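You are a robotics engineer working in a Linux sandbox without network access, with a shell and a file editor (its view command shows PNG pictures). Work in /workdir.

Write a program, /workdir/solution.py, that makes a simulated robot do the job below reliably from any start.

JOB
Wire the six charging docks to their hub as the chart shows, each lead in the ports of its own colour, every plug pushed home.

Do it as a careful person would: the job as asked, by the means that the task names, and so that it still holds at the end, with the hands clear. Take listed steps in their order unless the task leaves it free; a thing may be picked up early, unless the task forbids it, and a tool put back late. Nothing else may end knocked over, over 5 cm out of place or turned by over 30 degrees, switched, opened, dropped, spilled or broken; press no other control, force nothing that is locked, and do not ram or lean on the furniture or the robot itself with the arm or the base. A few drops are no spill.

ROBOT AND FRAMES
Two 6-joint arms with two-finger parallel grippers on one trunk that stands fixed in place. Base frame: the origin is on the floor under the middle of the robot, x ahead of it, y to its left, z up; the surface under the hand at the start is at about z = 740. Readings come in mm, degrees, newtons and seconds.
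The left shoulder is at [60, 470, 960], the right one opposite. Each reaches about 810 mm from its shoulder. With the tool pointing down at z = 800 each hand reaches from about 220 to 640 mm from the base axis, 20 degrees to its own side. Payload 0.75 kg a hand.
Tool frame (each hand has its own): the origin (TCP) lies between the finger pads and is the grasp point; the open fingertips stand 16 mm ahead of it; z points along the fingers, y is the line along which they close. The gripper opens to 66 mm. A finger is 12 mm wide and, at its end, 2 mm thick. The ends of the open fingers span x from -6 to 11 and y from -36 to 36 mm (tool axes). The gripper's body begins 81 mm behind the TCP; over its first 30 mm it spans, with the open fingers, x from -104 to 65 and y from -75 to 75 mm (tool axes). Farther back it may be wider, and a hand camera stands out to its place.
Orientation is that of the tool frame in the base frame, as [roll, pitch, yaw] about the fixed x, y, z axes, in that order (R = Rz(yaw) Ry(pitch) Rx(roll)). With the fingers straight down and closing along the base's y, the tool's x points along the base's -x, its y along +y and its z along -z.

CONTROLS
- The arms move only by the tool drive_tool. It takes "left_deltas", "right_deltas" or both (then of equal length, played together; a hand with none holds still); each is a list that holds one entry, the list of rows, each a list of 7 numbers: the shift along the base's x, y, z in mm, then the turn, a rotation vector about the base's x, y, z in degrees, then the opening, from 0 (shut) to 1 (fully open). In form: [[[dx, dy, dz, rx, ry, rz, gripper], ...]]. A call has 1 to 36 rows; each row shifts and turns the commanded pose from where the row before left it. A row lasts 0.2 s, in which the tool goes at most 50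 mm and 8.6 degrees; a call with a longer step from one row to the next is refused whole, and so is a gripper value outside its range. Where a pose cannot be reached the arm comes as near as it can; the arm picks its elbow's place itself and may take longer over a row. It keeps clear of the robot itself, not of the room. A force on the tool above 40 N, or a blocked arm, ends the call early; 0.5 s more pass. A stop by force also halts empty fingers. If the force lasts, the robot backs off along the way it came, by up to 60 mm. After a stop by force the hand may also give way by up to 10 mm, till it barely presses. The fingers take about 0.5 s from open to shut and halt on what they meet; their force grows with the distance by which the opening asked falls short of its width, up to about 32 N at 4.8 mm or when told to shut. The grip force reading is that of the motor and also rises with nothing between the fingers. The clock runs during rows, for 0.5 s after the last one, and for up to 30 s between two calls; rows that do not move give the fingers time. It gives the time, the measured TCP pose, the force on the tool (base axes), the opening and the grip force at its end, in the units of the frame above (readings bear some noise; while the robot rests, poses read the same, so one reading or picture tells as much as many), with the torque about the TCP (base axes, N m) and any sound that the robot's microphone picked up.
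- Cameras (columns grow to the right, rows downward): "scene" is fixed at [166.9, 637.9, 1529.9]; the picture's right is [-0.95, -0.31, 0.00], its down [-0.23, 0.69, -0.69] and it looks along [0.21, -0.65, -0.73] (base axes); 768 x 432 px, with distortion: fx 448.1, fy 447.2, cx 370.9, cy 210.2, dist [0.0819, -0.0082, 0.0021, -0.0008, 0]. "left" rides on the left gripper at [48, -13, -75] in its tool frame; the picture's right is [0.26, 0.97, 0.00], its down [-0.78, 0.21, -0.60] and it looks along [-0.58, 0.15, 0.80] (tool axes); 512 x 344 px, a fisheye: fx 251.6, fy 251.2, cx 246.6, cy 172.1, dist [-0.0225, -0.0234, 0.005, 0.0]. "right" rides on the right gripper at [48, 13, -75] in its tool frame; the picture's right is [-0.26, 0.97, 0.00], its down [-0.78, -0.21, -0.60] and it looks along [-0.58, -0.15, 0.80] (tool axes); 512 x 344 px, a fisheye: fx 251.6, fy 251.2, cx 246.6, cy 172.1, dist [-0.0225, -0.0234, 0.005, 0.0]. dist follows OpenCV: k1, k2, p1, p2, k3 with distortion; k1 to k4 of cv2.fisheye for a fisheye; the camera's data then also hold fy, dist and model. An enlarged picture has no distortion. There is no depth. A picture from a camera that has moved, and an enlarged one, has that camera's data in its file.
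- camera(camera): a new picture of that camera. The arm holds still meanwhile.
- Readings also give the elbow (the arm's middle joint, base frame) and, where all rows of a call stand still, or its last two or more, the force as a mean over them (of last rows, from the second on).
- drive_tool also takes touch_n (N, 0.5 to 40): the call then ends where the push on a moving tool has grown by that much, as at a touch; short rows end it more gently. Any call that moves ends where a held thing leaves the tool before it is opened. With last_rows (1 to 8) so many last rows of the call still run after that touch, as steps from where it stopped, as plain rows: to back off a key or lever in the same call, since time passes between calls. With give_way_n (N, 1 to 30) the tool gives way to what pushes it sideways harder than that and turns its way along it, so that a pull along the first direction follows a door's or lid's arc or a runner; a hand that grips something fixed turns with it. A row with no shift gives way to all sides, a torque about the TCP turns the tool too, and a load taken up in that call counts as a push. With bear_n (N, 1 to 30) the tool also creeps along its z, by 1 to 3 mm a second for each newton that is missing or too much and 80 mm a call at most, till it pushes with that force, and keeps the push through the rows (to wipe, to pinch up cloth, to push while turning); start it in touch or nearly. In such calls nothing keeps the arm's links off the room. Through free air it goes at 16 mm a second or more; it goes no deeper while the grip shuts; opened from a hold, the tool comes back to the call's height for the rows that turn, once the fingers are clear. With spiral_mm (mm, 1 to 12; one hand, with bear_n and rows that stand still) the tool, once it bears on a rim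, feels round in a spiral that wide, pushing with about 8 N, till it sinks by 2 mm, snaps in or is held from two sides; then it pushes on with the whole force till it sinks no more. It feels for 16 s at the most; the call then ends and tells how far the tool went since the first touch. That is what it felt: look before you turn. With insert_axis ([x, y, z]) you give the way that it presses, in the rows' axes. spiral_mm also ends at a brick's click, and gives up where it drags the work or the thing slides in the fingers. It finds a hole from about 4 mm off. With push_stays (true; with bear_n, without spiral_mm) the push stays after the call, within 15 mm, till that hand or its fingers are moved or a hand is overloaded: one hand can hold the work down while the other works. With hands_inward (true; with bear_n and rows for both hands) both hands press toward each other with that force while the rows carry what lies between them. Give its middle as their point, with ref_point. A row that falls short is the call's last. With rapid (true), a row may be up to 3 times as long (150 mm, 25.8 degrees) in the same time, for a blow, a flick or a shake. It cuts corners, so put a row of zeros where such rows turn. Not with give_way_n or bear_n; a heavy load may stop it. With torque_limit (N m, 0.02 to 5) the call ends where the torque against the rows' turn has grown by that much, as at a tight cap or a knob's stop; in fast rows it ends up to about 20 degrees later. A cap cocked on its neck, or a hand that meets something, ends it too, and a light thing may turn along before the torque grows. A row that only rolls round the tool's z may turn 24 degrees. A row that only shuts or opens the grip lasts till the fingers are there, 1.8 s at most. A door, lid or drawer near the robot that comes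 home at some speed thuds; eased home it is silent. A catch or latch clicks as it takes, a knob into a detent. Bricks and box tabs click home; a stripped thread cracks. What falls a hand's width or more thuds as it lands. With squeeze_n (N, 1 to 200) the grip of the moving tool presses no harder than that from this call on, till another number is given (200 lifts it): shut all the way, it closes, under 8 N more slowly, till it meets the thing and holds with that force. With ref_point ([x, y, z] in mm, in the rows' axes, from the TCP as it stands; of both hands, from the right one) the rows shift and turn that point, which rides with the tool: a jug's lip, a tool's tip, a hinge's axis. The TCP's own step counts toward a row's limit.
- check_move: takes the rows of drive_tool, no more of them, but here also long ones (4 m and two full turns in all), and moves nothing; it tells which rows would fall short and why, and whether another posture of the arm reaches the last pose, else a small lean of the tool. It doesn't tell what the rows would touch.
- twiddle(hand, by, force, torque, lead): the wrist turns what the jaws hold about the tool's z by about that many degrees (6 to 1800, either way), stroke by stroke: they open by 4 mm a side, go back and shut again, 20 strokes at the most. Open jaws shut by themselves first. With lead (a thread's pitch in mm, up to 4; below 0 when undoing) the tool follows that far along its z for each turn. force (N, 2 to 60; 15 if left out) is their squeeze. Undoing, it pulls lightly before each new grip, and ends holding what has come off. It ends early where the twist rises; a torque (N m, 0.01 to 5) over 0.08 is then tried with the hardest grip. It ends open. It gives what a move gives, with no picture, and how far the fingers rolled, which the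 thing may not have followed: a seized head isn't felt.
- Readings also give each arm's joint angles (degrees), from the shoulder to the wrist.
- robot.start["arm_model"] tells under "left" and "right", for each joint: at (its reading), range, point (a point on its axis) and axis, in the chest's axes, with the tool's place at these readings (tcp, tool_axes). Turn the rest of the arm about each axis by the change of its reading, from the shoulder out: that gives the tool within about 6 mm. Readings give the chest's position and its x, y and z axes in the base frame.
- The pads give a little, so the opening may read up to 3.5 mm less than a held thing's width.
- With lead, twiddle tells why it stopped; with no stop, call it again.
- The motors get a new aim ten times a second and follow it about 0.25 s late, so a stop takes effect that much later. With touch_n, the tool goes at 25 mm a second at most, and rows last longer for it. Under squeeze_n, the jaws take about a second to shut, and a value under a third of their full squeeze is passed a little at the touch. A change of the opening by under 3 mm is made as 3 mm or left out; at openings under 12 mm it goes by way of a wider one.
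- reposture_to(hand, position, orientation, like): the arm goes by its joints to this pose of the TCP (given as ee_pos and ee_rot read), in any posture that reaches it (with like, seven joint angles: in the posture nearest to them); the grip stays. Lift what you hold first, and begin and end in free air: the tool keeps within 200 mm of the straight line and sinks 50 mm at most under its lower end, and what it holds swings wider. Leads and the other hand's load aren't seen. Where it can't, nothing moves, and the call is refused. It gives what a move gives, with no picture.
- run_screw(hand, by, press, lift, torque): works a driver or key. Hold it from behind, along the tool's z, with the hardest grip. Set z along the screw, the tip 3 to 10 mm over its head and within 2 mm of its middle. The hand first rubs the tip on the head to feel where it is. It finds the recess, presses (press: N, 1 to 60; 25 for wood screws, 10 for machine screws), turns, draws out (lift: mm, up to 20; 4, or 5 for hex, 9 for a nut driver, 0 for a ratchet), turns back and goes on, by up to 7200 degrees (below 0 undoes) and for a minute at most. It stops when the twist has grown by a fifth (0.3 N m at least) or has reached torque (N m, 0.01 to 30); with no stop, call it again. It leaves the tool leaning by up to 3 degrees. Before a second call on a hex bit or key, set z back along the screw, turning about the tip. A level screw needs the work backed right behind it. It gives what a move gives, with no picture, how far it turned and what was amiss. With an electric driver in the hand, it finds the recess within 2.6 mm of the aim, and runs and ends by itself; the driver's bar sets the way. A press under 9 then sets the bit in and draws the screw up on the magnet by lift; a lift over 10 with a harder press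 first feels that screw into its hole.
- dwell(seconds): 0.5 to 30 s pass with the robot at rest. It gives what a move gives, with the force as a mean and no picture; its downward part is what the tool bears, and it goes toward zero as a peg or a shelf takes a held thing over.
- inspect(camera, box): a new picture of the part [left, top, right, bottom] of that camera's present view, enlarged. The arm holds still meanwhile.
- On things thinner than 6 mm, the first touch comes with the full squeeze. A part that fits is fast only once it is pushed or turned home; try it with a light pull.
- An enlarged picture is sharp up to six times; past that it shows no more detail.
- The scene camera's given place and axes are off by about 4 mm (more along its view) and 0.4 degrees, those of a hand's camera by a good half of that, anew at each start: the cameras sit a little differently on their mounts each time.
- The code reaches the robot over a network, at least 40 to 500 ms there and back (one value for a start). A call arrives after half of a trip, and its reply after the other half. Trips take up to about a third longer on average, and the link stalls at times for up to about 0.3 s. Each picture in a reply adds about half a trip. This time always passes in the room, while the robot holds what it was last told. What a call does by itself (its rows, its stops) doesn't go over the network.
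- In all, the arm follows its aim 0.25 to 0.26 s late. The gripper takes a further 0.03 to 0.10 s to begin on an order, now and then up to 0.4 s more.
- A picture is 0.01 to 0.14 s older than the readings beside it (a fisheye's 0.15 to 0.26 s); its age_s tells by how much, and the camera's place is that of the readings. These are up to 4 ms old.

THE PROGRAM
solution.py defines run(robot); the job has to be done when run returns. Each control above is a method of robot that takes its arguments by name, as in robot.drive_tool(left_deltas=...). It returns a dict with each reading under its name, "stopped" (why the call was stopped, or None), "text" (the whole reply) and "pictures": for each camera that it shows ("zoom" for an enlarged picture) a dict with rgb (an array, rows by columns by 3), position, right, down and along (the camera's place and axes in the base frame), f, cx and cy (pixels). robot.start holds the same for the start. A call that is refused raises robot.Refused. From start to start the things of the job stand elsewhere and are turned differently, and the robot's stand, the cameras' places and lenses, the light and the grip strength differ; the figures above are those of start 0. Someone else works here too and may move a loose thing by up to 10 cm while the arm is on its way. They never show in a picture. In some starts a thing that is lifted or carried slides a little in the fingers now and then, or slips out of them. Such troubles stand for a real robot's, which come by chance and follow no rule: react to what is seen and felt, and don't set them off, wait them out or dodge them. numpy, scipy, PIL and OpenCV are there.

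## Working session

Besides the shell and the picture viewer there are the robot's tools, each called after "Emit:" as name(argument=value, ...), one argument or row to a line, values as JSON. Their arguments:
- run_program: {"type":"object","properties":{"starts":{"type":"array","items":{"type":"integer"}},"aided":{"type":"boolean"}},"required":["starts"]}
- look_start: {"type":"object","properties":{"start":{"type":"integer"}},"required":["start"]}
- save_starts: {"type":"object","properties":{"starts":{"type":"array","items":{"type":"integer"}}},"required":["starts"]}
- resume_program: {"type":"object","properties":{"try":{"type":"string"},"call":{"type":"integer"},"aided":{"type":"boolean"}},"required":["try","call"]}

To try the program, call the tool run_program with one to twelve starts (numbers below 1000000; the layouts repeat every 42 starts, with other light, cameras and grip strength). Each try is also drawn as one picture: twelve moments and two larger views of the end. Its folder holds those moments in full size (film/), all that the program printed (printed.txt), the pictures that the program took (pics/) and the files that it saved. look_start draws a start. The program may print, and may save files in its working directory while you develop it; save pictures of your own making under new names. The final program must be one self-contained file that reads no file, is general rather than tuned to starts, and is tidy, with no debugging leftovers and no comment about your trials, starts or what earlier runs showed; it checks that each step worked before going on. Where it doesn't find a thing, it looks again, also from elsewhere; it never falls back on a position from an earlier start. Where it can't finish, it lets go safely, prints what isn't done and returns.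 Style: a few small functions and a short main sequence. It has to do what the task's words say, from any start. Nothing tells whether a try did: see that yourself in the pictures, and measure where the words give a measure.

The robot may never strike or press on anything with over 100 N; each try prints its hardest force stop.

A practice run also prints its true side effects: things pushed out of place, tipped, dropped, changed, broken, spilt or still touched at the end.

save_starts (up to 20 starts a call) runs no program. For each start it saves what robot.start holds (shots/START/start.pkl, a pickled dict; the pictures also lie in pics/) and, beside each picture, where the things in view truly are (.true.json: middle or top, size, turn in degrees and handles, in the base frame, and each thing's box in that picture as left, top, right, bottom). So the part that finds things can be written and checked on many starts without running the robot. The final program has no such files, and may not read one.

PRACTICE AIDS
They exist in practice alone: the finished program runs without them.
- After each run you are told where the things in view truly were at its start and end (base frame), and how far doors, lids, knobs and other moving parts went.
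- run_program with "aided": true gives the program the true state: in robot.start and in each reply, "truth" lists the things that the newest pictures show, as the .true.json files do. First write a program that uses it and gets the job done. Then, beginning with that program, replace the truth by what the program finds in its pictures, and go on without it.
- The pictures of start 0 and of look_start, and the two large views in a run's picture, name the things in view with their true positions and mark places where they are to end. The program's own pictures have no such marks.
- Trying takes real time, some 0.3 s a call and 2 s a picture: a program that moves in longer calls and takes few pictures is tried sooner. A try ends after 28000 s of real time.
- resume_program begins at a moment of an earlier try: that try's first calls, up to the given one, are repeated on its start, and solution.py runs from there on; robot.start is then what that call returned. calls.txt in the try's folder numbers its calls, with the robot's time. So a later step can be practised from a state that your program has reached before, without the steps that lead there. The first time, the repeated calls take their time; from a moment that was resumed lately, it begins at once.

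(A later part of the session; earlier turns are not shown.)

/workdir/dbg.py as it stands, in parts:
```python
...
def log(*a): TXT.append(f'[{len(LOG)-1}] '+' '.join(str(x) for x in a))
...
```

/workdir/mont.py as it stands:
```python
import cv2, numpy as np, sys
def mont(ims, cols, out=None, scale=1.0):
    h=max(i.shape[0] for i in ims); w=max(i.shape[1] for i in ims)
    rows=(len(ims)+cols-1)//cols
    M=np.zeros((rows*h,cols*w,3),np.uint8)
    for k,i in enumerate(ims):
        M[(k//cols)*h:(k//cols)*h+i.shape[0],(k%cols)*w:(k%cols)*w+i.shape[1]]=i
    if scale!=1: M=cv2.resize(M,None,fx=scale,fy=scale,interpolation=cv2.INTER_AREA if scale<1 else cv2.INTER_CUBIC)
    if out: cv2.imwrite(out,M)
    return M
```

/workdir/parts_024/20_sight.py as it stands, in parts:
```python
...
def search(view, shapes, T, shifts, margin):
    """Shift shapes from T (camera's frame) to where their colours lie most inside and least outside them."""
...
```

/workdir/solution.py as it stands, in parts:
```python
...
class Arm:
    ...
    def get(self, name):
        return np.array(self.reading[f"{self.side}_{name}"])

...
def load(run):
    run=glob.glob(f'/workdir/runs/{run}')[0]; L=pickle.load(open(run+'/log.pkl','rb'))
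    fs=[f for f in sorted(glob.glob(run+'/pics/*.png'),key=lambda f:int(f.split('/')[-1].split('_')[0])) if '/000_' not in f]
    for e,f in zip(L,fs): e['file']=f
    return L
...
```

```bash
cd /workdir && cat parts/50_work.py
```

```text
# ---------------------------------------------------------------- taking a plug and laying it down

HOVER = 55.0
NEAR_STAND = 240.0
CORD_OPENING = 18.0
TILTS = (25, 30, 20, 35, 40, 45)
ROLLS = {"flat": (0,), "round": (0, -15, 15, -22, 22)}  # about the port's axis, to keep the wrist bent
HOLDS = (-1, -5, -9, 3)  # places along a plug to take it by


class Loose(NamedTuple):
    """A plug on the table, with how much lies beside each of its HOLDS and how often it was tried there."""
    key: tuple
    pose: np.ndarray
    crowded: np.ndarray
    tries: int
    on_edge: bool


class Grip(NamedTuple):
    """How the hand stands to a lying plug: three angles, the place along it, and the fingertips' height."""
    tilt: float
    lean: float = 0
    twist: float = 0
    along: float = HOLDS[0]
    rise: float = 0

    def tool(self, opening=28.0):
        """The tool's pose in the plug's frame."""
        R = euler("ZX", [self.twist, self.lean]) @ hand((0, 0, 0), 0, self.tilt)[:3, :3]
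        tips = np.r_[finger(opening, 1)[0], finger(opening, -1)[0]] - [0, 0, 12]
        return pose([self.along, 0, self.rise - PLUG_HEIGHT / 2 - (tips @ R[2]).min()], R) @ pose([0, 0, -12])


def raised(T, height=HOVER):
    return shifted(T, [0, 0, height])


def levelled(plug):
    """The frame in which a plug is gripped: level, and half a plug's height above the table."""
    return pose([*plug[:2, 3], TABLE + PLUG_HEIGHT / 2], turn([0, 0, np.degrees(np.arctan2(plug[1, 0], plug[0, 0]))]))


def roll_of(plug):
    """How far a plug is rolled off its broad side."""
    return (np.degrees(np.arctan2(plug[2, 1], plug[2, 2])) + 90) % 180 - 90


def seated(port, roll):
    return port @ SEAT @ pose(rotation=turn([roll, 0, 0]))


def way_in(bench, key, roll, tool):
    """Tool poses for plugging in: beside the port's axis, on it, home, and lifted off."""
    port = bench.ports[key]
    aside = 32 * np.sign(bench.ports.get(mate_of(key), bench.hub)[1, 3] - port[1, 3])
    return [seated(port @ pose(shift), roll) @ tool for shift in ([-55, aside, 18], [-38, 0, 0], [0, 0, 0], [-10, 0, 55])]


def entries(bench, key):
    """Arms, tilts and rolls with which a plug can be put into its port, even if it sits askew; the best first."""
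    def rolls(arm, tilt):
        for roll in ROLLS[key[1]]:
            poses, askew = [way_in(bench, key, roll, Grip(t).tool()) for t in (tilt, tilt - 3.5)]
            if bench.posture(arm, poses, 20, 13) is not None and bench.posture(arm, askew[1:3], 0, 5) is not None:
                yield roll

    found = [(arm, tilt, next(rolls(arm, tilt), None)) for tilt in TILTS for arm in bench.arms]
    found = [entry for entry in found if entry[2] is not None]
    if not found:
        raise Lost("no hand reaches its port")
    return found


def reach_down(bench, arm, goal, plugs=()):
    """The posture above a tool pose on the table, or None if the arm can't get down there."""
    return bench.posture(arm, [raised(goal), goal], 30, plugs=plugs)


def crowding(view, key, plug):
    """How much of the fingers' room beside each of a plug's HOLDS is taken up by leads."""
    sides = np.outer([1, -1], PLUG_WIDTH[key[1]] / 2 + np.arange(-2, 8))
    return np.array([clutter(view, other_leads(view, key[0]), plug, x + np.arange(-9, 10), sides)
                     + clutter(view, view.mask(key[0]), plug, x + np.arange(-9, 10), sides[:, 6:]) / 2 for x in HOLDS])


def any_grips(along, rise, leans):
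    """Grips that do for moving a thing on the table, the least awkward first."""
    grips = [Grip(tilt, lean, twist + back, along, rise) for tilt in (20, 10, 0, 32) for back in (0, 180)
             for lean in leans for twist in (0, 15, -15, 30, -30)]
    return sorted(grips, key=lambda g: abs(g.tilt - 20) / 4 + abs(g.lean) + abs((g.twist + 90) % 180 - 90) * 0.7 + g.twist / 60)


def choose_grip(bench, loose):
    """Arm, posture and grip to take a plug with, and the roll to plug it in at (None if the grip won't do for that).

    Each earlier try at this place leads to another choice. The fingertips stay above what lies beside the plug.
    """
    level, roll = levelled(loose.pose), roll_of(loose.pose) * (loose.key[1] == "flat")
    best = np.argmin(loose.crowded + 0.006 * np.roll(np.arange(len(HOLDS)), loose.tries) ** 2)
    along, rise = HOLDS[best], 3.5 * (loose.crowded[best] > 0.04)
    usual = np.clip((roll + 45) % 90 - 45, -24, 24) * 0.8 * (abs(roll) > 6)
    direct = [] if loose.on_edge else entries(bench, loose.key)
    options = [(arm, Grip(tilt, usual + lean, 0, along, rise), turned) for steep in (False, True)
               for leans in ((0,), (6, -6), (12, -12), (17, -17))
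               for arm, tilt, turned in direct if (tilt > direct[0][1] + 6) == steep for lean in leans]
    options += [(arm, grip, None) for grip in any_grips(along, rise, (0, 8, -8, 15, -15, 22, -22)) for arm in bench.arms]
    fits = ((arm, reach_down(bench, arm, level @ grip.tool(), bench.home), grip, turned) for arm, grip, turned in options)
    return next(islice((choice for choice in fits if choice[1] is not None), loose.tries, None), None)


def pinch(arm, goal, widest, grip=Grip(0)):
    """Go down to the goal, where the fingertips feel for the table unless the grip is a raised one, and shut them."""
    depth, opening = np.median(arm.pad_depths or [0]), arm.opening
    arm.move(raised(goal, 15), speed=5)
    arm.move(raised(goal, depth - 3.5 * (not grip.rise)), speed=5, free=False)
    show(arm, goal, "down")  # DBG
    above = arm.tool()[2, 3] - goal[2, 3]
    if arm.pad_depths and above > depth + 6.5:
        raise Setback("the fingers came down on something")
    if abs(grip.lean) < 10 and not grip.rise:
        arm.pad_depths.append(min(above, depth + 3))
    if arm.get("ft_force")[2] > 13:
        arm.move(arm.tool(), free=False)
    arm.grip(0)
    show(arm, goal, "shut")  # DBG
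    if not holds(arm) or arm.get("grip_width") > widest:
        arm.grip(opening)
        raise Setback("the fingers missed it or caught something else")


def pick(arm, key, plug, grip):
    """Take a plug off the table from above it; gives its expected pose in the hand camera's frame."""
    side, width = np.median(arm.pad_sides or [0]), PLUG_WIDTH[key[1]]
    arm.opening = width + (10 if arm.pad_sides else 18) + 12 * abs(np.sin(np.radians(grip.twist)))
    tool = grip.tool(arm.opening) @ pose([0, -side, 0])
    arm.move(raised(levelled(plug) @ tool, 38))
    TAG[0] = "hover"  # DBG
    view = arm.look(plug[:3, 3], 75)
    match, seen = refit_lying(view, *key, plug, 12)
    log("hover", round(match, 2), step_between(plug, seen))  # DBG
    if match < 0.45 or seen[:3, 0] @ plug[:3, 0] < 0.96:
        raise Setback("it doesn't lie as it was seen")
    above = (seen[2, 3] - TABLE - PLUG_HEIGHT / 2) / 2
    seen[:3, 3] = at_height(view, seen[:3, 3], seen[2, 3] - above)
    goal = raised(levelled(seen) @ tool, above)
    pinch(arm, goal, width + (1 if grip.rise else 4.5), grip)
    x, _, z = carry(inv(arm.tool()), seen[:3, 3])
    held = pose([x, side, z], inv(grip._replace(lean=0, twist=180 * (grip.twist > 90)).tool())[:3, :3])
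    arm.move(shifted(goal, [0, 0, 12] - 15 * levelled(plug)[:3, 0]), raised(goal), speed=10)
    TAG[0] = "lifted"  # DBG
    if overlaid(arm.look(carry(arm.tool(), held[:3, 3]), 60), key, arm.tool() @ held):
        release(arm, goal)
        raise Setback("another cord came up with it")
    return inv(arm.mount) @ held


def holds(arm):
    return arm.opening == 0 and arm.get("grip_width") > 0.25


def slack(bench, key, point):
    """How much of a plug's cord is to spare if it reaches from its other, seated plug to this point."""
    mate = mate_of(key)
    return CORD_LENGTH - norm(point - carry(bench.ports[mate], [-40, 0, 0])) if mate in bench.home else np.inf


def bare_places(bench, key, yaws):
    """Places on the table for a plug, those with the fewest leads on them and nearest its port first."""
    port, view = bench.ports[key], bench.overview
    bare = 1 - other_leads(view, key[0]) - np.float32(0.1) * (view.hsv[..., 2] < 0.08)

    def cost(place):
        crowded = 1 - clutter(view, bare, place, np.arange(-30, 27, 3), np.arange(-22, 23, 3))
        taut = max(60 - slack(bench, key, place[:3, 3]), 0)
        return norm(place[:3, 3] - port[:3, 3]) + 2000 * crowded + 40 * abs(place[1, 0]) + 10 * taut

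    places = [port @ pose([ahead, aside, PLUG_HEIGHT / 2 - PORT_HEIGHT], turn([0, 0, yaw]))
              for yaw in yaws for ahead in range(-105, -215, -25) for aside in range(-180, 181, 30)]
    return sorted((place for place in places if place[0, 3] > NEAR_STAND + 30), key=cost)


def lay_down(bench, arm, key, grip):
    """Lay the held plug on a bare spot, if possible one from which it can be plugged in."""
    direct, places = entries(bench, key)[:3], bare_places(bench, key, (0, 45, -45, 90, -90))
    tool = grip._replace(lean=0, twist=180 * (grip.twist > 90)).tool(18)
    for strict, place in product((True, False), places):
        q = reach_down(bench, arm, place @ tool, bench.home)
        if q is not None and not (strict and all(reach_down(bench, other, place @ Grip(tilt).tool(), bench.home) is None
                                                 for other, tilt, _ in direct)):
            log("lay down", carry(inv(bench.ports[key]), place[:3, 3]), rpy(place), strict)  # DBG
            bench.travel(arm, q)
            bench.last_seen[key] = place[:3, 3]
            return release(arm, place @ tool)
    raise Setback("there is no place to lay it down")


def release(arm, goal):
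    """Lower the hand to the goal, let go and rise again."""
    arm.move(raised(goal, np.median(arm.pad_depths or [0]) + 2), speed=8, free=False)
    arm.grip(30)
    arm.move(goal @ pose([0, 0, -22]), raised(goal), speed=10)


def drags(bench, loose):
    """Ways to slide a plug to a bare spot by its cord, the best first: arm, posture, both tool poses and the spot."""
    view, colour, plug = bench.overview, loose.key[0], levelled(loose.pose)
    cord, others = trace_cord(view, colour, plug), other_leads(view, colour)
    ways = [(place - plug)[:3, 3] for place in bare_places(bench, loose.key, [turn_of(inv(bench.hub) @ plug)[2]])[:40]]

    def cost(i):
        hidden = 1 - clutter(view, view.mask(colour), cord[i], np.arange(-6, 7), [0])
        return CORD_STEP * i + 200 * hidden + 1500 * clutter(view, others, cord[i], np.arange(-13, 14), np.arange(-15, 16))

    for i in sorted(range(4, len(cord), 2), key=cost)[loose.tries % 3:]:
        behind, back = CORD_STEP * i + NOSE + 8, (cord[i] - plug)[:3, 3]
        ends = [(plug[:3, 3] + way, plug[:3, 3] + way + back + (way / norm(way) * behind - back) * ramp(behind, 40, 120))
                for way in sorted(ways, key=lambda way: way @ back < 0.3 * norm(way) * norm(back)) if norm(way) > 60]
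        for grip, arm in product(any_grips(0, 0, (0, 7, -7)), bench.arms):
            goal = cord[i] @ grip.tool(CORD_OPENING) @ pose([0, -np.median(arm.pad_sides or [0]), 0])
            if reach_down(bench, arm, goal, bench.home) is None:
                continue
            for spot, end in ends:
                far = shifted(goal, end - cord[i][:3, 3] + [0, 0, 5])
                q = bench.posture(arm, [raised(goal), goal, far, raised(far)], 30, plugs=bench.home)
                if q is not None and slack(bench, loose.key, end) > behind:
                    log("DRAW", loose.key, arm.side, i, round(cost(i)), np.array(grip), cord[i][:3, 3], spot, end)  # DBG
                    yield arm, q, goal, far, spot


def draw_out(bench, loose):
    """Take a hemmed-in plug's cord where that lies free, and slide the plug out; False if no hand can.

    The hand stays low, since a cord keeps the kink that a dangling plug gives it.
    """
    for arm, q, goal, far, spot in drags(bench, loose):
        bench.travel(arm, q)
        arm.grip(CORD_OPENING)
        TAG[0] = "cord"; arm.look()  # DBG
        pinch(arm, goal, 4.5)
        bench.last_seen[loose.key], lift = spot, np.median(arm.pad_depths or [0]) + 10
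        arm.move(raised(goal, lift), raised(far, lift - 5), speed=7, free=False)
        show(arm, far, "drawn"); arm.look()  # DBG
        release(arm, far)
        return True
    return False


def rake(bench, loose):
    """With the fingertips, draw a plug toward the middle of the free table; False if no hand can."""
    (x, y, _), way = loose.pose[:3, 3], np.sign((STAND_EDGE + bench.hub[0, 3]) / 2 - loose.pose[0, 3])
    for beyond in (20, 16, 12, 8, 4, 0, -4):
        corner = [x - way * beyond, y, TABLE + 4 + 0.4 * max(12 - beyond, 0)]
        start = hand(corner, 0, -32 * way) @ pose([6 * way, 0, -16])
        end = shifted(start, [way * (60 + beyond), 0, 0])
        for arm in sorted(bench.arms, key=lambda arm: -arm.sign * y):
            q = bench.posture(arm, [raised(end), raised(start, 25), start, end], 14, 0, bench.home)
            if q is not None:
                log("RAKE", loose.key, arm.side, beyond, loose.pose[:3, 3])  # DBG
                bench.travel(arm, q)
                bench.last_seen[loose.key], arm.opening = loose.pose[:3, 3] + [70 * way, 0, 0], 14
                arm.move(raised(start, 25), speed=10)
                arm.move(start, speed=5, free=False)
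                show(arm, start, "rake")  # DBG
                arm.move(end, raised(end), speed=7, free=False)
                return True
    return False


# ---------------------------------------------------------------- plugging in

OFFSETS = ((0, 0), (0, 0), (0, 1.3), (0, -1.3), (1, 0), (-1, 0))  # mm aside and up, from try to try
PUSHES = ((0, 0), (8, 0), (6, 0), (5, 0), (4, 0), (2, 1.5), (2, -1.5), (2, 1), (2, -1))  # N more, and mm up
FLUSH = 0.8


def between_fingers(view, T, points, owner):
    """The parts of a held plug's outline that the fingers neither hide nor shade."""
    return free_outline(view, T, points, owner) & ~((abs(points[:, 1]) > 4) & (abs(points[:, 0]) < 12))


def measure_held(arm, key, expected):
    """Pose of the held plug in the hand camera's frame."""
    if not holds(arm):
        raise Setback("it is not in the fingers")
    flat, wider = key[1] == "flat", arm.get("grip_width") - PLUG_WIDTH[key[1]] + 1.1
    TAG[0] = "held"  # DBG
    view, shapes = arm.look(carry(arm.tool() @ arm.mount @ expected, [-3, 0, 0]), 60), plug_shapes(*key)
    roll, results = 45 * (wider > 2.5 and not flat), []
    for pitch in (0, -10, 10, -22, 22):
        start, guess = [expected @ pose(rotation=euler("YX", [p, roll])) for p in (pitch, 0)]
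        shifts = grid(1, 6, 2 if arm.pad_sides else 6, 3) @ turn([roll, 0, 0])
        T, match = fit(view, shapes, guess, [3, 3, 3, 2 if flat else 10, 8, 1 + roll / 8], seen=between_fingers,
                       start=search(view, shapes, start, shifts, 1.2)[1])
        results.append((match.mean(), T))
        if match.mean() > 0.85:
            break
    match, T = max(results, key=lambda r: r[0])
    log("held", np.array([m for m, _ in results]), step_between(np.eye(4), inv(expected) @ T), arm.get("grip_width"))  # DBG
    LOG[-1].update(H=T, H0=expected, key=key)  # DBG
    if match < 0.45 or not -1.8 < wider < (1.8 if flat else 5.5):
        raise Setback("it doesn't sit well in the fingers")
    arm.pad_sides.append((arm.mount @ T)[1, 3])
    return T if flat else nudged(T, [0, 0, 0, turn_of(inv(T) @ expected)[0], 0, 0])


def measure_port(view, key, port, seen=None):
    """Pose of a port that is expected about here (None if it doesn't show), and whether its hole shows."""
    shapes = port_shapes(*key)
    _, T = search(view, shapes, inv(view.pose) @ port, grid(1, 6, 7, 5), 1.2)
    T, match = fit(view, shapes, T, [4, 4, 4, 0.6, 0.6, 0.6], seen=seen)
    log("port", step_between(port, view.pose @ T)[:3], match)  # DBG
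    LOG[-1].update(T=T, key=key)  # DBG
    return pose((view.pose @ T)[:3, 3], port[:3, :3]) if np.sort(match)[1:].mean() > 0.35 else None, match[2] > 0.4


def push(bench, arm, key, port, seat):
    """Push the held plug along the port's axis, harder and harder and at last with a wiggle; True once it is in."""
    axis, up = port[:3, 0], port[:3, 2]

    def depth():
        return (arm.tool()[:3, 3] - seat[:3, 3]) @ axis

    def bear(force, lift=0):
        goal = shifted(seat, axis * np.clip(depth() + 2, -7, 1) + up * lift)
        q = arm.solve(goal, arm.joints())
        way = np.sign(q - arm.solve(shifted(goal, -5 * axis - 4 * lift * up), q))
        step = step_between(arm.aim, arm.command(q + arm.strain(q, port[:3, 3], force * axis), way))
        went = arm.send([stepped(arm.aim, step * min(k / 3, 1)) for k in range(1, 6)])
        log("  push", force, lift, step_between(seat, arm.tool())[:3], arm.get("ft_force"), notes(arm.reading) or "")  # DBG
        return went

    bench.pushed.append(key)
    force, arm.heard_snap = 0, False
    for more, lift in PUSHES:
        force += more * (norm(arm.get("ft_force")) < 32)
        went = bear(force, lift)
        if arm.heard_snap or not went:
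            break
    if arm.heard_snap and went:
        bear(min(force, 21))
    arm.move(arm.tool(), free=False)
    if arm.heard_snap:
        bench.latched.add(key)
    return arm.heard_snap or depth() > -4.5


def let_go(arm, key, port):
    arm.grip(PLUG_WIDTH[key[1]] + 8)
    arm.move(shifted(arm.tool(), port[:3, :3] @ [-10, 0, HOVER]), speed=8)


def insert(bench, arm, key, expected, roll):
    """Put the held plug into its port and let go of it; a miss is drawn back and tried a little aside."""
    port, half = bench.ports[key], PLUG_WIDTH[key[1]] / 2

    def past_fingers(view, T, points, owner):
        _, y, z = (points @ turn([roll, 0, 0])).T
        return (abs(y * arm.sign - 5.5) < half + 5) & (z > -12.5)

    def way(held):
        poses = way_in(bench, key, roll, inv(arm.mount @ held))
        q = bench.posture(arm, poses, 20, 5)
        if q is None:
            raise Setback("the port is out of reach as the plug sits in the fingers")
        return q, *poses[:2]

    bench.travel(arm, way(expected)[0])
    for dy, dz in OFFSETS:
        held = measure_held(arm, key, expected)
        _, aside, ahead = way(held)
        arm.move(ahead, speed=8)
        TAG[0] = "port"  # DBG
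        seen, _ = measure_port(arm.look(carry(port, [0, 0, 3]), 80), key, port, past_fingers)
        if seen is not None:
            seat = seated(seen @ pose([0, dy, dz]), roll) @ inv(arm.mount @ held)
            arm.move(shifted(seat, -24 * port[:3, 0]), speed=5)
            arm.move(shifted(seat, -14 * port[:3, 0]), speed=3)
            log("  from", step_between(seat, arm.tool()))  # DBG
            if push(bench, arm, key, seen, seat):
                return let_go(arm, key, port)
        arm.move(ahead, aside, speed=6)
    raise Setback("it doesn't go in")


def look_at_port(bench, key):
    """Look down on a port; gives its pose and how far its plug stands off or askew (None if the port is empty)."""
    port, shapes = bench.ports[key], plug_shapes(*key)
    arm, tilt, roll = entries(bench, key)[0]
    bench.visit([way_in(bench, key, roll, Grip(tilt).tool())[3]], [arm])
    TAG[0] = "check"  # DBG
    view = arm.look(carry(port, [-12, 0, 5]), 95)
    seen, empty = measure_port(view, key, port)
    port = port if seen is None else seen
    seat = inv(view.pose) @ seated(port, roll)
    score, plug = search(view, shapes, seat @ pose([-3, 0, 0]), grid(0.5, 5, 1.5, 0), 1.0)
    plug, sure = fit(view, shapes, seat, [5, 1, 0.3, 1 if key[1] == "flat" else 15, 1, 3], seen=free_outline, start=plug)
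    log("home?", round(score, 2), step_between(np.eye(4), inv(seat) @ plug), sure)  # DBG
    x, y, _ = (inv(seat) @ plug)[:3, 3]
    return port, None if empty or score < 0.15 else max(-x, 2 * abs(y) - 1.6)


def press_home(bench, key, port, gap):
    """Take hold of a plug that stands off its port, and push it home."""
    arm, tilt, roll = entries(bench, key)[0]
    seat = seated(port, roll) @ Grip(tilt, along=-3).tool() @ pose([0, -np.median(arm.pad_sides or [0]), 0])
    start, arm.opening = shifted(seat, -gap * port[:3, 0]), PLUG_WIDTH[key[1]] + 11
    arm.move(start @ pose([0, 0, -22]), speed=8)
    arm.move(start, speed=5, free=False)
    arm.grip(0)
    log("PRESS", key, arm.get("grip_width"))  # DBG
    try:
        push(bench, arm, key, port, seat)
    finally:
        let_go(arm, key, port)


# ---------------------------------------------------------------- the job


def take(bench, loose):
    """Take a plug and plug it in, or else lay it where it can be taken better; False if no hand can get at it."""
    choice, key = choose_grip(bench, loose), loose.key
    if choice is None:
        return False
    arm, q, grip, roll = choice
    log("GRIP", key, arm.side, np.array(grip), roll, arm.reading["t"])  # DBG
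    bench.travel(arm, q)
    try:
        held = pick(arm, key, loose.pose, grip)
        if roll is not None:
            insert(bench, arm, key, held, roll)
    finally:
        if holds(arm):
            if key[1] == "flat" and 9 < arm.get("grip_width") < 13:
                bench.on_edge.add(key)
            lay_down(bench, arm, key, grip)
    return True


def fetch(bench, key):
    """Find a loose plug and deal with it as its place allows; further tries at one place go other ways."""
    plug, view = find_plug(bench, key)
    tries = sum(norm(place - plug[:3, 3]) < 12 for place in bench.tries)
    bench.tries.append(plug[:3, 3])
    on_edge = key[1] == "flat" and (abs(roll_of(plug)) > 45 or key in bench.on_edge)
    loose = Loose(key, plug, crowding(view, key, levelled(plug)), tries, on_edge)
    log("crowded", loose.crowded, overlaid(view, key, levelled(plug)), tries)  # DBG
    if plug[0, 3] < NEAR_STAND:
        ways = rake, rake, take, draw_out
    elif on_edge or overlaid(view, key, levelled(plug)) or tries and loose.crowded.max() > 0.08:
        ways = draw_out, draw_out, take, rake
    else:
        ways = take, take, draw_out, rake
    if not any(way(bench, loose) for way in np.roll(ways, -tries)):
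        raise Lost("no hand can get at it where it lies")


def recover(bench):
    """After a setback, set down whatever the working hand still holds, and raise it."""
    arm = bench.at_work
    with suppress(Setback):
        if arm and holds(arm):
            arm.move(raised(arm.tool(), TABLE + 20 - arm.tool()[2, 3]), speed=6, free=False)
    with suppress(Setback):
        if arm and arm.tool()[2, 3] < TABLE + HOVER:
            arm.grip(max(arm.opening, 24))
            arm.move(raised(arm.tool(), TABLE + HOVER + 15 - arm.tool()[2, 3]), speed=10)


def connect(bench, key):
    """Bring one plug home from wherever it is, and see that it is.

    A plug is home if it has snapped in and lies flush, or nearly so after a further push.
    """
    allowed, presses = max(bench.home.pop(key, 0) + 0.6, FLUSH), 0
    for _ in range(14):
        try:
            port, gap = look_at_port(bench, key) if key in bench.pushed else (None, None)
            if gap is None:
                bench.latched.discard(key)
                allowed, presses = FLUSH, 0
                fetch(bench, key)
            elif gap > allowed or key not in bench.latched and presses < 4:
                allowed, presses = 2.0, presses + 1
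                press_home(bench, key, port, gap)
            else:
                bench.home[key] = gap
                return
        except Setback as setback:
            log("SETBACK", setback)  # DBG
            recover(bench)
            if isinstance(setback, Lost):
                return


def nearest_first(bench):
    """The leads' colours, those next to the ports first, so that no cord is drawn over a loose plug."""
    for colour in COLOURS:
        with suppress(Setback):
            find_plug(bench, (colour, "flat"))
    return sorted(COLOURS, key=lambda colour: -bench.last_seen.get((colour, "flat"), [0])[0])


def run(robot):
    bench = Bench(robot)
    try:
        for arm in bench.arms:
            bench.park(arm)
        calibrate(bench)
        LOG[0].update(hub=bench.hub, ports=bench.ports)  # DBG
        keys = list(product(nearest_first(bench), PLUG_WIDTH))
        for round_ in range(6):
            pushes, late = len(bench.pushed), round_ > 1
            find_docks(bench)
            for key in filter(bench.ports.__contains__, keys):
                if key[1] == "flat" or mate_of(key) in bench.home or late:
                    connect(bench, key)
                    log("RESULT", key, key in bench.home)  # DBG
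            log("PASS")  # DBG
            if len(bench.pushed) == pushes and (len(bench.home) == len(keys) or round_ > 2):
                break
            keys.sort(key=lambda key: (key in bench.home, key[1], bench.ports.get(key, bench.hub)[1, 3]))
        bench.park(bench.at_work)
    except Setback as setback:
        print("Stopped:", setback)
        recover(bench)
    finally:  # DBG
        save()  # DBG
    missing = [f"{colour} {kind}" for colour in COLOURS for kind in PLUG_WIDTH if (colour, kind) not in bench.home]
    print("Not plugged in: " + ", ".join(missing) if missing else "All twelve plugs are home.")
```

```bash
cd /workdir && cat dbg.py e3.py vv.py; for s in 8 48 50; do echo == $s; grep -n -B6 -A3 STOPPED runs/026_start$s/log.txt | cut -c1-220; done
```

```text
import pickle, time, glob
np.set_printoptions(precision=2,suppress=True,linewidth=200,legacy='1.25')
LOG=[]; TAG=['']; TXT=[]
def log(*a): TXT.append(f'[{len(LOG)-1}] '+' '.join(str(x) for x in a))
def keep(a,v): LOG.append(dict(tag=TAG[0],cam=a.side,pic={k:x for k,x in v.picture.items() if k!='rgb'},pose=v.pose,mount=a.mount,tool=a.tool(),q=a.joints(),w=float(a.get('grip_width')),t=a.reading['t']))
def show(a,G=None,t=''): log(t,a.reading['t'],'' if G is None else step_between(G,a.tool())[:3],'F',a.get('ft_force'),'w',a.get('grip_width'),a.reading['stopped'] or '',notes(a.reading) or '')
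def save():
    pickle.dump(LOG,open('log.pkl','wb')); open('log.txt','w').write('\n'.join(TXT)+'\n')
    print({k:sum(k in t for t in TXT) for k in ('GRIP','  from','SETBACK','STOPPED','PRESS','lay down','RAKE','DRAW','REFUSED','snap')})
def notes(r): return [x for x in r['text'].split('\n') if not x.startswith(('stops so far','left_','right_','t:','chest','left joints','right joints'))]
def rpy(T): return Rotation.from_matrix(T[:3,:3]).as_euler('xyz',degrees=True)
def load(run):
    run=glob.glob(f'/workdir/runs/{run}')[0]; L=pickle.load(open(run+'/log.pkl','rb'))
    fs=[f for f in sorted(glob.glob(run+'/pics/*.png'),key=lambda f:int(f.split('/')[-1].split('_')[0])) if '/000_' not in f]
    for e,f in zip(L,fs): e['file']=f
    return L
def getview(e):
    v=View(dict(e['pic'],rgb=cv2.imread(e['file'])[...,::-1])); v.pose=e['pose']; return v

def truth_of(arm,name):
    r=arm.robot.camera(camera=arm.side); t=r.get('truth'); 
    LOG.append(dict(tag='truth'))
    items=[]
    def walk(x):
        if isinstance(x,dict):
            if name in str(x.get('name','')): items.append(x)
            for k,v in x.items():
                if k==name: items.append(v)
                else: walk(v)
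        elif isinstance(x,list): [walk(v) for v in x]
    walk(t); return items[0] if items else None
def run(robot):
    bench=Bench(robot)
    try:
        for arm in bench.arms: bench.park(arm)
        calibrate(bench); find_docks(bench)
        for key in (('orange','flat'),('orange','round')): connect(bench,key)
        for colour in ('green','red','purple'):
            key=(colour,'flat'); out=[]; spot=np.zeros(3)
            for want in (0,0,0,None):
                try:
                    plug,view=find_plug(bench,key)
                    t=truth_of(bench.at_work,f'flat {colour} plug')
                    z=t and t.get('foot_top_z')
                    log('STATE',t)
                    out.append(f'{"OV "*int(overlaid(view,key,levelled(plug)))}z{z and [int(a-740) for a in z]} r{roll_of(plug):.0f} d{norm(plug[:2,3]-spot[:2]) if out else 0:.0f}')
                    if want is None: break
                    loose=Loose(key,plug,crowding(view,key,levelled(plug)),0,bool(want))
                    ok=draw_out(bench,loose); spot=bench.last_seen[key]; out.append(('cross' if want else 'line')+('' if ok else '-none'))
                except Setback as s:
                    out.append(str(s)[:18]); recover(bench); spot=bench.last_seen.get(key,np.zeros(3))
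            print(colour,' | '.join(out))
    finally: save()
import sys
from solution import load
from mont import *
ims=[]
for run,ks in eval(sys.argv[1]).items():
    L=load(run)
    for k in ks:
        im=cv2.imread(L[k]['file']); cv2.putText(im,f"{run[9:]}:{k} {L[k]['tag']}",(3,20),0,.8,(255,255,255),2); ims.append(im)
mont(ims,int(sys.argv[2]),'v/a.png',float(sys.argv[3]) if len(sys.argv)>3 else 1)
== 8
102-[50] DRAW ('green', 'flat') right 6 53 [20  0  0  0  0] [ 441.24 -319.02  746.  ] [ 369.58 -308.31  746.  ] [ 368.68 -352.62  746.  ]
103-[50] swing right 40 [  11.43   25.3   108.06   26.98   48.92 -105.51]
104-[51] down 237.0 [ 0.9   0.15 -0.25] F [ 1.  -0.5  1.7] w 18.0  
105-[51] shut 238.8 [ 0.8   0.15 -0.25] F [-2.4  0.3  0.4] w 2.2  
106-[51] drawn 243.1 [ 6.62  2.83 10.33] F [ 6.6  3.5 -0.1] w 2.2  
107-[52] swing right 0 [ 23.83  12.87 100.59   5.63  79.26  22.12]
108:[52] STOPPED right stopped (right hand): the force on the tool passed its limit at 50 N (the readings are from after the stop); the commanded pose is now the measured one ['stopped (right hand): the force on the tool
109-[52] swing right 0 [ 23.83  12.87 100.59   5.63  79.26  22.12]
110:[52] STOPPED right stopped (right hand): the force on the tool passed its limit at 60 N (the readings are from after the stop); the commanded pose is now the measured one ['stopped (right hand): the force on the tool
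111-[52] swing right 0 [ 23.83  12.87 100.59   5.63  79.26  22.12]
112-[54] lying green flat [0.37 0.29 0.98 0.64 0.51 0.21] [ 383.55 -293.5   745.16] [-2.32  0.68 72.07]
113-[55] STATE {'name': 'flat green plug', 'centre': [385.0, -293.0, 746.0], 'size': [17.0, 12.0, 49.0], 'yaw': -18.0, 'tilt': 89, 'foot_top_z': [740.0, 753.0]}
== 48
89-[43] DRAW ('green', 'flat') right 8 149 [20  0  0  0  0] [ 450.91 -249.24  746.  ] [397.21 -70.46 746.  ] [ 413.14 -100.65  746.  ]
90-[43] swing right 40 [ 20.55  28.5  102.15  26.84  46.51 -91.1 ]
91-[44] down 269.6 [0.54 0.51 0.92] F [-0.6 -1.2  7. ] w 18.2  
92-[44] shut 271.6 [0.34 0.48 1.02] F [-3.  -1.9  4.9] w 2.0  
93-[44] drawn 278.1 [ 3.49 -4.92  6.01] F [-3.1 -7.4  1.4] w 2.0  
94-[45] swing right 0 [45.43 47.28 42.73  9.93 99.63 46.2 ]
95:[45] STOPPED right stopped (right hand): the force on the tool passed its limit at 40 N (the readings are from after the stop); the commanded pose is now the measured one ['stopped (right hand): the force on the tool 
96-[45] swing right 130 [45.43 47.28 42.73  9.93 99.63 46.2 ]
97:[45] STOPPED right stopped (right hand): the arm was blocked; the commanded pose is now the measured one ['stopped (right hand): the arm was blocked; the commanded pose is now the measured one']
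98-[45] swing right 0 [45.43 47.28 42.73  9.93 99.63 46.2 ]
99:[45] STOPPED right stopped (right hand): the force on the tool passed its limit at 40 N (the readings are from after the stop); the commanded pose is now the measured one ['stopped (right hand): the force on the tool 
100-[45] swing right 0 [ -1.95 -11.41 110.82  -0.31  90.61  -1.98]
101-[45] swing left 0 [ 51.56  54.72  28.59  11.16 105.11  53.62]
102-[47] lying red flat [0.35 0.34 0.94 0.62 0.41 0.27] [344.03 -24.17 741.4 ] [  0.66   2.55 -96.46]
== 50
94-[44] DRAW ('green', 'flat') right 6 82 [20  0  0  0  0] [ 442.33 -321.64  746.  ] [ 369.69 -310.76  746.  ] [ 368.72 -355.    746.  ]
95-[44] swing right 40 [  11.04   25.39  107.91   26.98   48.91 -105.29]
96-[45] down 234.8 [ 1.38  0.07 -1.52] F [-2.8 -0.9  6.8] w 19.2  
97-[45] shut 236.6 [ 1.99 -0.12 -1.43] F [-2.  -1.2  9.1] w 2.5  
98-[45] drawn 241.0 [7.68 1.23 9.61] F [7.4 4.  0.1] w 2.3  
99-[46] swing right 0 [ 23.51  12.73 100.8    5.56  79.22  21.82]
100:[46] STOPPED right stopped (right hand): the force on the tool passed its limit at 46 N (the readings are from after the stop); the commanded pose is now the measured one ['stopped (right hand): the force on the tool
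101-[46] swing right 0 [ 23.51  12.73 100.8    5.56  79.22  21.82]
102-[48] lying green flat [0.52 0.25 0.98 0.63 0.88 0.32] [ 389.66 -297.23  746.09] [-2.38  1.01 66.33]
103-[49] STATE {'name': 'flat green plug', 'centre': [390.0, -294.0, 746.0], 'size': [17.0, 12.0, 49.0], 'yaw': -23.0, 'tilt': 89, 'foot_top_z': [740.0, 753.0]}
--
139-[73] STATE {'name': 'flat red plug', 'centre': [373.0, -179.0, 746.0], 'size': [17.0, 12.0, 49.0], 'yaw': 178.0, 'tilt': 90, 'foot_top_z': [740.0, 752.0]}
140-[73] swing right 0 [ 22.91  10.54 103.94   5.44  78.33  21.18]
141-[75] lying purple flat [0.59 0.27 0.95 0.34 0.9  0.49] [ 299.88 -304.43  746.6 ] [11.38  0.54 91.02]
142-[76] STATE {'name': 'flat purple plug', 'centre': [301.0, -303.0, 746.0], 'size': [17.0, 12.0, 49.0], 'yaw': 2.0, 'tilt': 90, 'foot_top_z': [740.0, 752.0]}
143-[76] DRAW ('purple', 'flat') right 16 230 [10  0  0  0  0] [ 291.56 -384.51  746.  ] [ 343.34 -382.28  746.  ] [ 364.82 -459.94  746.  ]
144-[76] swing right 0 [ 15.37  -1.06 148.38  13.22  24.95 -45.31]
145:[77] STOPPED right stopped in row 8 (right hand): the force on the tool passed its limit at 43 N (the readings are from after the stop); the commanded pose is now the measured one ['stopped in row 8 (right hand): the
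146-[77] swing right 0 [ 29.2    2.53 114.71   6.91  74.97  26.65]
147-[79] lying purple flat [0.64 0.25 0.96 0.62 0.7  0.39] [ 301.06 -304.81  741.39] [-2.22 -6.54 91.1 ]
148-[80] STATE {'name': 'flat purple plug', 'centre': [301.0, -303.0, 746.0], 'size': [17.0, 12.0, 49.0], 'yaw': 2.0, 'tilt': 90, 'foot_top_z': [740.0, 752.0]}
```

```bash
cd /workdir && python3 vv.py "{'026_start8':[50,51,52,53],'026_start48':[43,44,45,46],'026_start50':[44,45,46,47]}" 4 0.9; grep -n "STOPPED" runs/026_start8/log.txt | cut -c1-700; tail -n +1 runs/026_start8/calls.txt | awk '$0 ~ /23[5-9]\.|24[0-9]\.|25[0-9]\./' | cut -c1-250 | head -30
```

```text
108:[52] STOPPED right stopped (right hand): the force on the tool passed its limit at 50 N (the readings are from after the stop); the commanded pose is now the measured one ['stopped (right hand): the force on the tool passed its limit at 50 N (the readings are from after the stop); the commanded pose is now the measured one']
110:[52] STOPPED right stopped (right hand): the force on the tool passed its limit at 60 N (the readings are from after the stop); the commanded pose is now the measured one ['stopped (right hand): the force on the tool passed its limit at 60 N (the readings are from after the stop); the commanded pose is now the measured one']
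175 237.0 s drive_tool
176 238.8 s drive_tool
177 243.1 s drive_tool
178 243.3 s camera
179 245.4 s drive_tool
180 247.1 s drive_tool
181 249.8 s drive_tool
182 251.9 s reposture_to
183 253.4 s reposture_to
184 254.8 s reposture_to
185 256.1 s dwell
186 258.0 s drive_tool
187 258.2 s camera
188 258.7 s inspect
189 259.3 s camera
```

View /workdir/v/a.png

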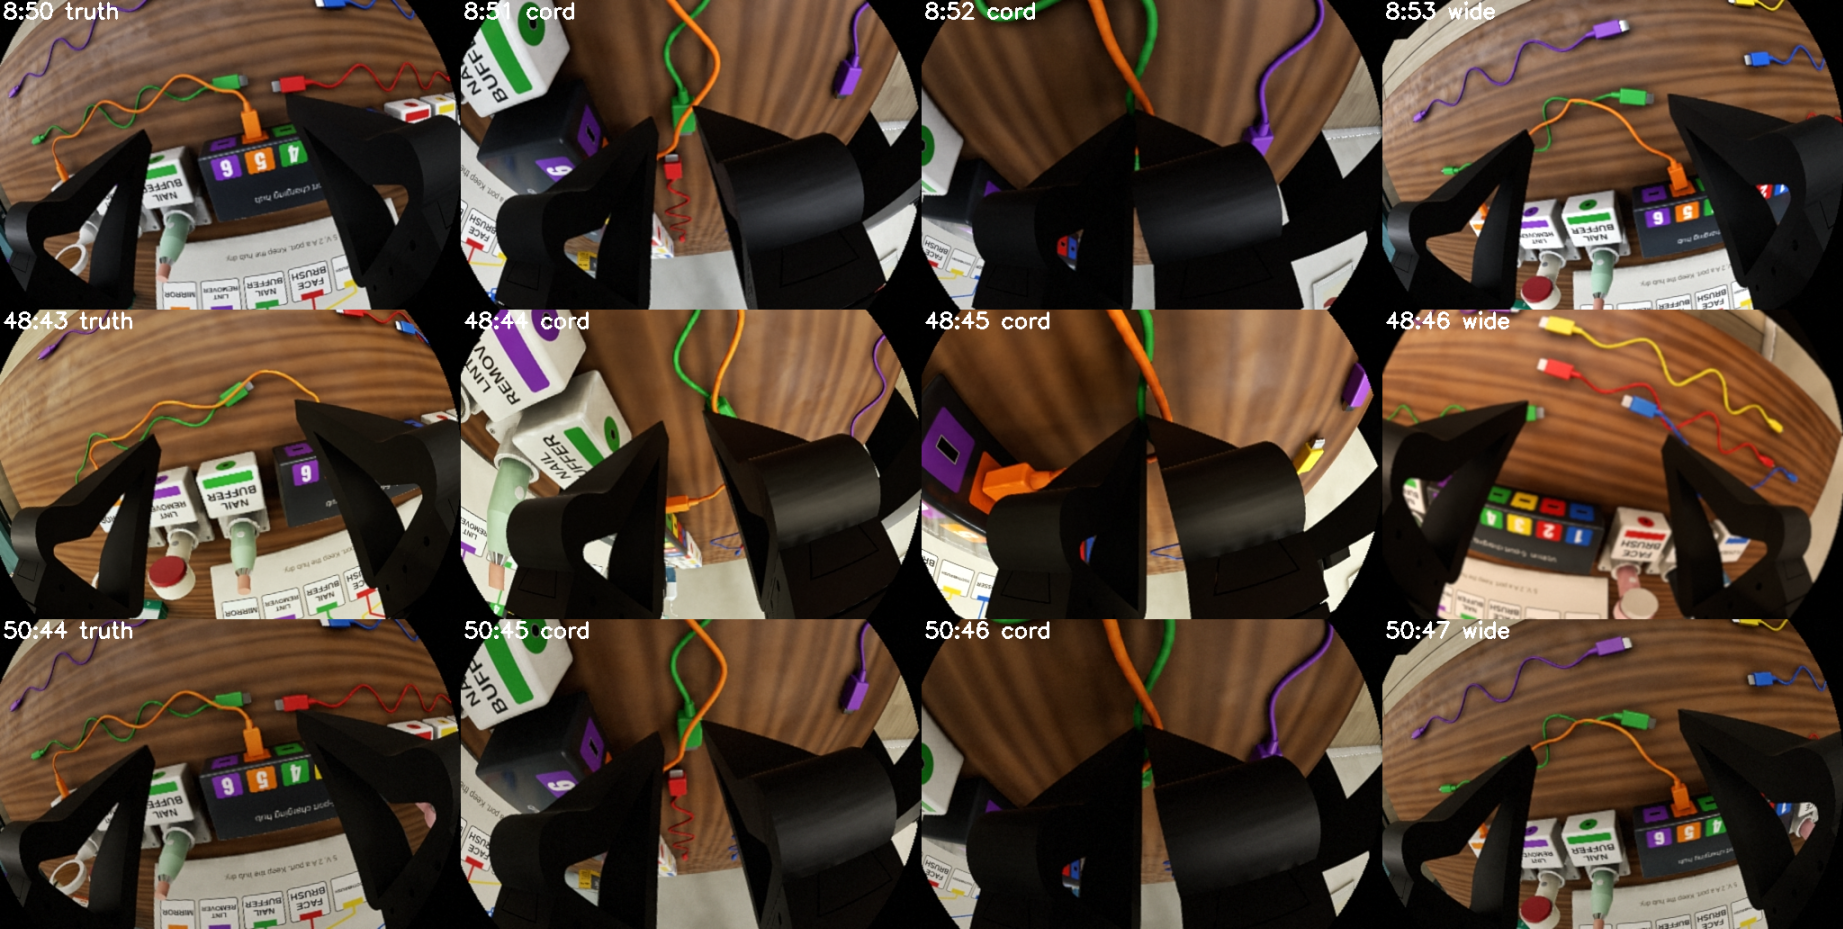

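```bash
cd /workdir
for d in runs/021_start* runs/024_start*; do echo -n "$(basename $d) "; python3 - $d <<'E'
import sys,re
L=open(sys.argv[1]+'/log.txt').read().split('\n')
out=[];key=None
for l in L:
    m=re.search(r"lying (\w+) (\w+)",l)
    if m: key=m.group(1)[:3]+m.group(2)[0]
    if 'crowded' in l and 'True' in l: out.append('OV:'+key)
    for t in ('DRAW','RAKE'):
        if t in l: out.append(t[0]+':'+key)
    if 'SETBACK' in l: out.append('S:'+l.split('SETBACK')[1][1:16].replace(' ','_'))
    if 'STOPPED' in l: out.append('STOP')
    if 'lay down' in l: out.append('L')
from collections import Counter
print(dict(Counter(out)))
E
done
```

```text
021_start0 {'L': 3, 'S:the_fingers_cam': 1, 'D:grer': 1, 'OV:bluf': 1, 'D:bluf': 1, 'S:the_port_is_out': 1}
021_start14 {'L': 1}
021_start16 {}
021_start20 {'L': 2, 'S:the_port_is_out': 1, 'STOP': 1, 'S:the_fingers_mis': 1}
021_start21 {'L': 1}
021_start22 {'L': 1, 'S:the_port_is_out': 1}
021_start23 {'OV:redr': 1, 'D:redr': 1}
021_start24 {'OV:grer': 5, 'D:grer': 3, 'S:the_fingers_mis': 3, 'S:another_cord_ca': 2, 'R:grer': 1, 'L': 1, 'S:the_port_is_out': 1, 'STOP': 1, 'OV:redr': 1, 'D:redr': 1, 'R:purf': 1, 'OV:purf': 1, 'D:purf': 1}
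021_start25 {}
021_start6 {'OV:gref': 1, 'D:gref': 4, 'L': 11, 'S:it_was_not_foun': 1, "S:it_doesn't_sit_": 1, 'S:the_fingers_mis': 1, 'R:gref': 1}
021_start8 {'OV:gref': 1, 'D:gref': 3, 'L': 10, 'S:it_was_not_foun': 1, 'R:gref': 3, 'S:the_fingers_mis': 2}
021_start9 {'L': 2, 'S:the_fingers_cam': 1, 'D:bluf': 1}
024_start26 {'L': 2, 'OV:purf': 1, 'D:purf': 1}
024_start27 {'OV:bluf': 2, 'D:bluf': 2, 'STOP': 1, 'S:the_left_arm_st': 1}
024_start28 {}
024_start29 {'S:another_cord_ca': 1}
024_start30 {'L': 1}
024_start31 {}
024_start32 {}
024_start34 {'L': 2, 'OV:bluf': 1, 'D:bluf': 1}
024_start35 {}
024_start36 {'L': 1}
024_start6 {'OV:gref': 3, 'D:gref': 4, 'L': 50, "S:it_doesn't_sit_": 5, 'R:redf': 13, 'OV:redf': 1, 'D:redf': 9, 'S:the_fingers_mis': 2, 'S:the_fingers_cam': 3, "S:it_doesn't_lie_": 1, 'R:gref': 1, 'OV:grer': 1, 'D:grer': 1, 'S:there_is_no_pla': 1}
024_start8 {'OV:gref': 1, 'D:gref': 6, 'L': 11, 'OV:purf': 3, 'D:purf': 2, 'STOP': 2, 'S:the_right_arm_s': 2, 'S:the_fingers_mis': 1, "S:it_doesn't_lie_": 3, 'R:gref': 1, 'S:the_port_is_out': 1}
```

```bash
cd /workdir && python3 - <<'E'
import json,glob,re,pickle
import numpy as np
# flats' and rounds' distance from faces per layout
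import os
from solution import load
hub={}
for d in sorted(glob.glob('runs/0[12]*_start*')):
    try:
        L=pickle.load(open(d+'/log.pkl','rb'))
        if 'hub' in L[0]: hub[int(d.split('start')[1])%42]=L[0]['hub'][:2,3]
    except Exception as e: pass
for s in range(40):
    items={}
    for f in glob.glob(f'shots/{s}/**/*.true.json',recursive=True):
        t=json.load(open(f))
        def walk(x):
            if isinstance(x,dict):
                if 'plug' in str(x.get('name','')): items[x['name']]=x.get('centre') or x.get('middle')
                for v in x.values(): walk(v)
            elif isinstance(x,list): [walk(v) for v in x]
        walk(t)
    if s in hub:
        h=hub[s]
        print(s,h.round(), ' '.join(f"{n.split()[1][:3]}{n[0]}({h[0]-c[0]:.0f},{c[1]-h[1]:.0f})" for n,c in sorted(items.items(),key=lambda kv:(kv[0][0],-kv[1][0])) if n[0]=='f'))
E
```

```text
0 [ 556. -100.] redf(106,60) gref(106,-112) bluf(125,130) purf(202,-151) yelf(242,30)
1 [459. -94.] redf(34,-85) gref(104,13) bluf(144,15) yelf(220,69) purf(229,-114)
2 [ 507. -150.] yelf(48,144) redf(51,-0) gref(62,-112) bluf(175,30) purf(244,-38)
3 [508. -50.] gref(50,-57) redf(98,24) bluf(150,13) yelf(190,49) purf(247,35)
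4 [511.   3.] redf(60,48) gref(86,-69) bluf(136,113) purf(195,-156) yelf(249,-25)
5 [459. -99.] redf(62,97) gref(78,-46) bluf(125,121) yelf(134,25) purf(198,-131)
6 [501. -51.] gref(70,-138) bluf(136,133) redf(156,30) yelf(206,19) purf(225,-60)
7 [503. -50.] gref(40,-153) redf(68,47) bluf(141,59) yelf(187,77) purf(187,-97)
8 [ 501. -201.] redf(44,5) gref(61,-70) bluf(142,85) purf(200,-102) yelf(224,82)
9 [ 511. -150.] gref(73,34) redf(78,112) bluf(148,122) purf(198,31) yelf(236,17)
10 [ 453. -151.] gref(33,-64) redf(74,22) yelf(129,41) purf(179,-39) bluf(243,-58)
11 [504.   1.] redf(49,67) gref(99,-65) bluf(146,153) purf(208,-138) yelf(237,41)
12 [458. -50.] yelf(55,150) gref(84,-105) redf(91,41) bluf(128,35) purf(219,-71)
13 [ 502. -104.] gref(26,-26) redf(80,18) bluf(128,84) purf(207,-56) yelf(212,116)
14 [ 505. -101.] redf(73,84) gref(78,9) bluf(148,28) purf(233,-79) yelf(245,84)
15 [456. -98.] redf(61,105) gref(67,-95) bluf(139,70) yelf(189,71) purf(244,-7)
16 [508. -95.] redf(41,-9) bluf(48,127) gref(104,13) purf(150,25) yelf(234,68)
17 [553. -50.] gref(42,-131) bluf(49,58) redf(91,114) purf(190,-37) yelf(232,45)
18 [ 454. -150.] purf(39,-145) gref(84,-4) redf(127,33) yelf(194,103) bluf(247,-58)
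19 [559. -94.] bluf(39,160) gref(50,-129) redf(61,48) purf(123,10) yelf(229,37)
20 [508. -96.] redf(49,64) gref(66,-5) bluf(172,20) purf(188,-109) yelf(248,48)
21 [ 504. -102.] redf(45,76) gref(61,-131) purf(87,-5) bluf(139,35) yelf(178,75)
22 [ 504. -102.] redf(55,17) gref(70,-106) bluf(124,43) yelf(180,81) purf(191,-56)
23 [506. -94.] bluf(49,102) gref(88,-56) redf(104,86) yelf(212,13) purf(225,-87)
24 [ 459. -151.] gref(85,-25) bluf(124,130) redf(150,31) yelf(208,95) purf(225,-103)
25 [505. -54.] bluf(40,127) redf(40,-44) gref(114,29) purf(190,-133) yelf(191,105)
26 [517. -99.] redf(47,70) gref(78,-113) purf(116,-29) bluf(143,55) yelf(225,164)
27 [501.  -6.] redf(39,-6) gref(90,-47) bluf(121,51) purf(191,-164) yelf(227,57)
28 [501. -53.] gref(58,-43) redf(72,63) bluf(121,30) yelf(212,152) purf(244,-67)
29 [ 504. -145.] redf(73,29) gref(93,-106) bluf(170,105) purf(190,-97) yelf(210,16)
30 [504. -96.] gref(88,-27) redf(97,76) bluf(136,26) yelf(182,53) purf(207,-162)
31 [ 555. -201.] gref(60,3) redf(113,17) bluf(170,61) yelf(220,43) purf(232,-112)
32 [503. -96.] bluf(32,158) gref(46,-61) redf(96,56) yelf(137,35) purf(214,-94)
33 [ 556. -151.] redf(40,117) gref(105,-64) bluf(154,37) purf(207,1) yelf(240,94)
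34 [ 510. -100.] redf(34,33) gref(103,23) bluf(158,61) yelf(189,154) purf(207,-87)
35 [502. -98.] gref(79,-43) redf(84,48) bluf(131,52) yelf(177,49) purf(233,31)
36 [ 504. -104.] redf(87,106) gref(89,-38) bluf(166,31) purf(190,-129) yelf(218,47)
```

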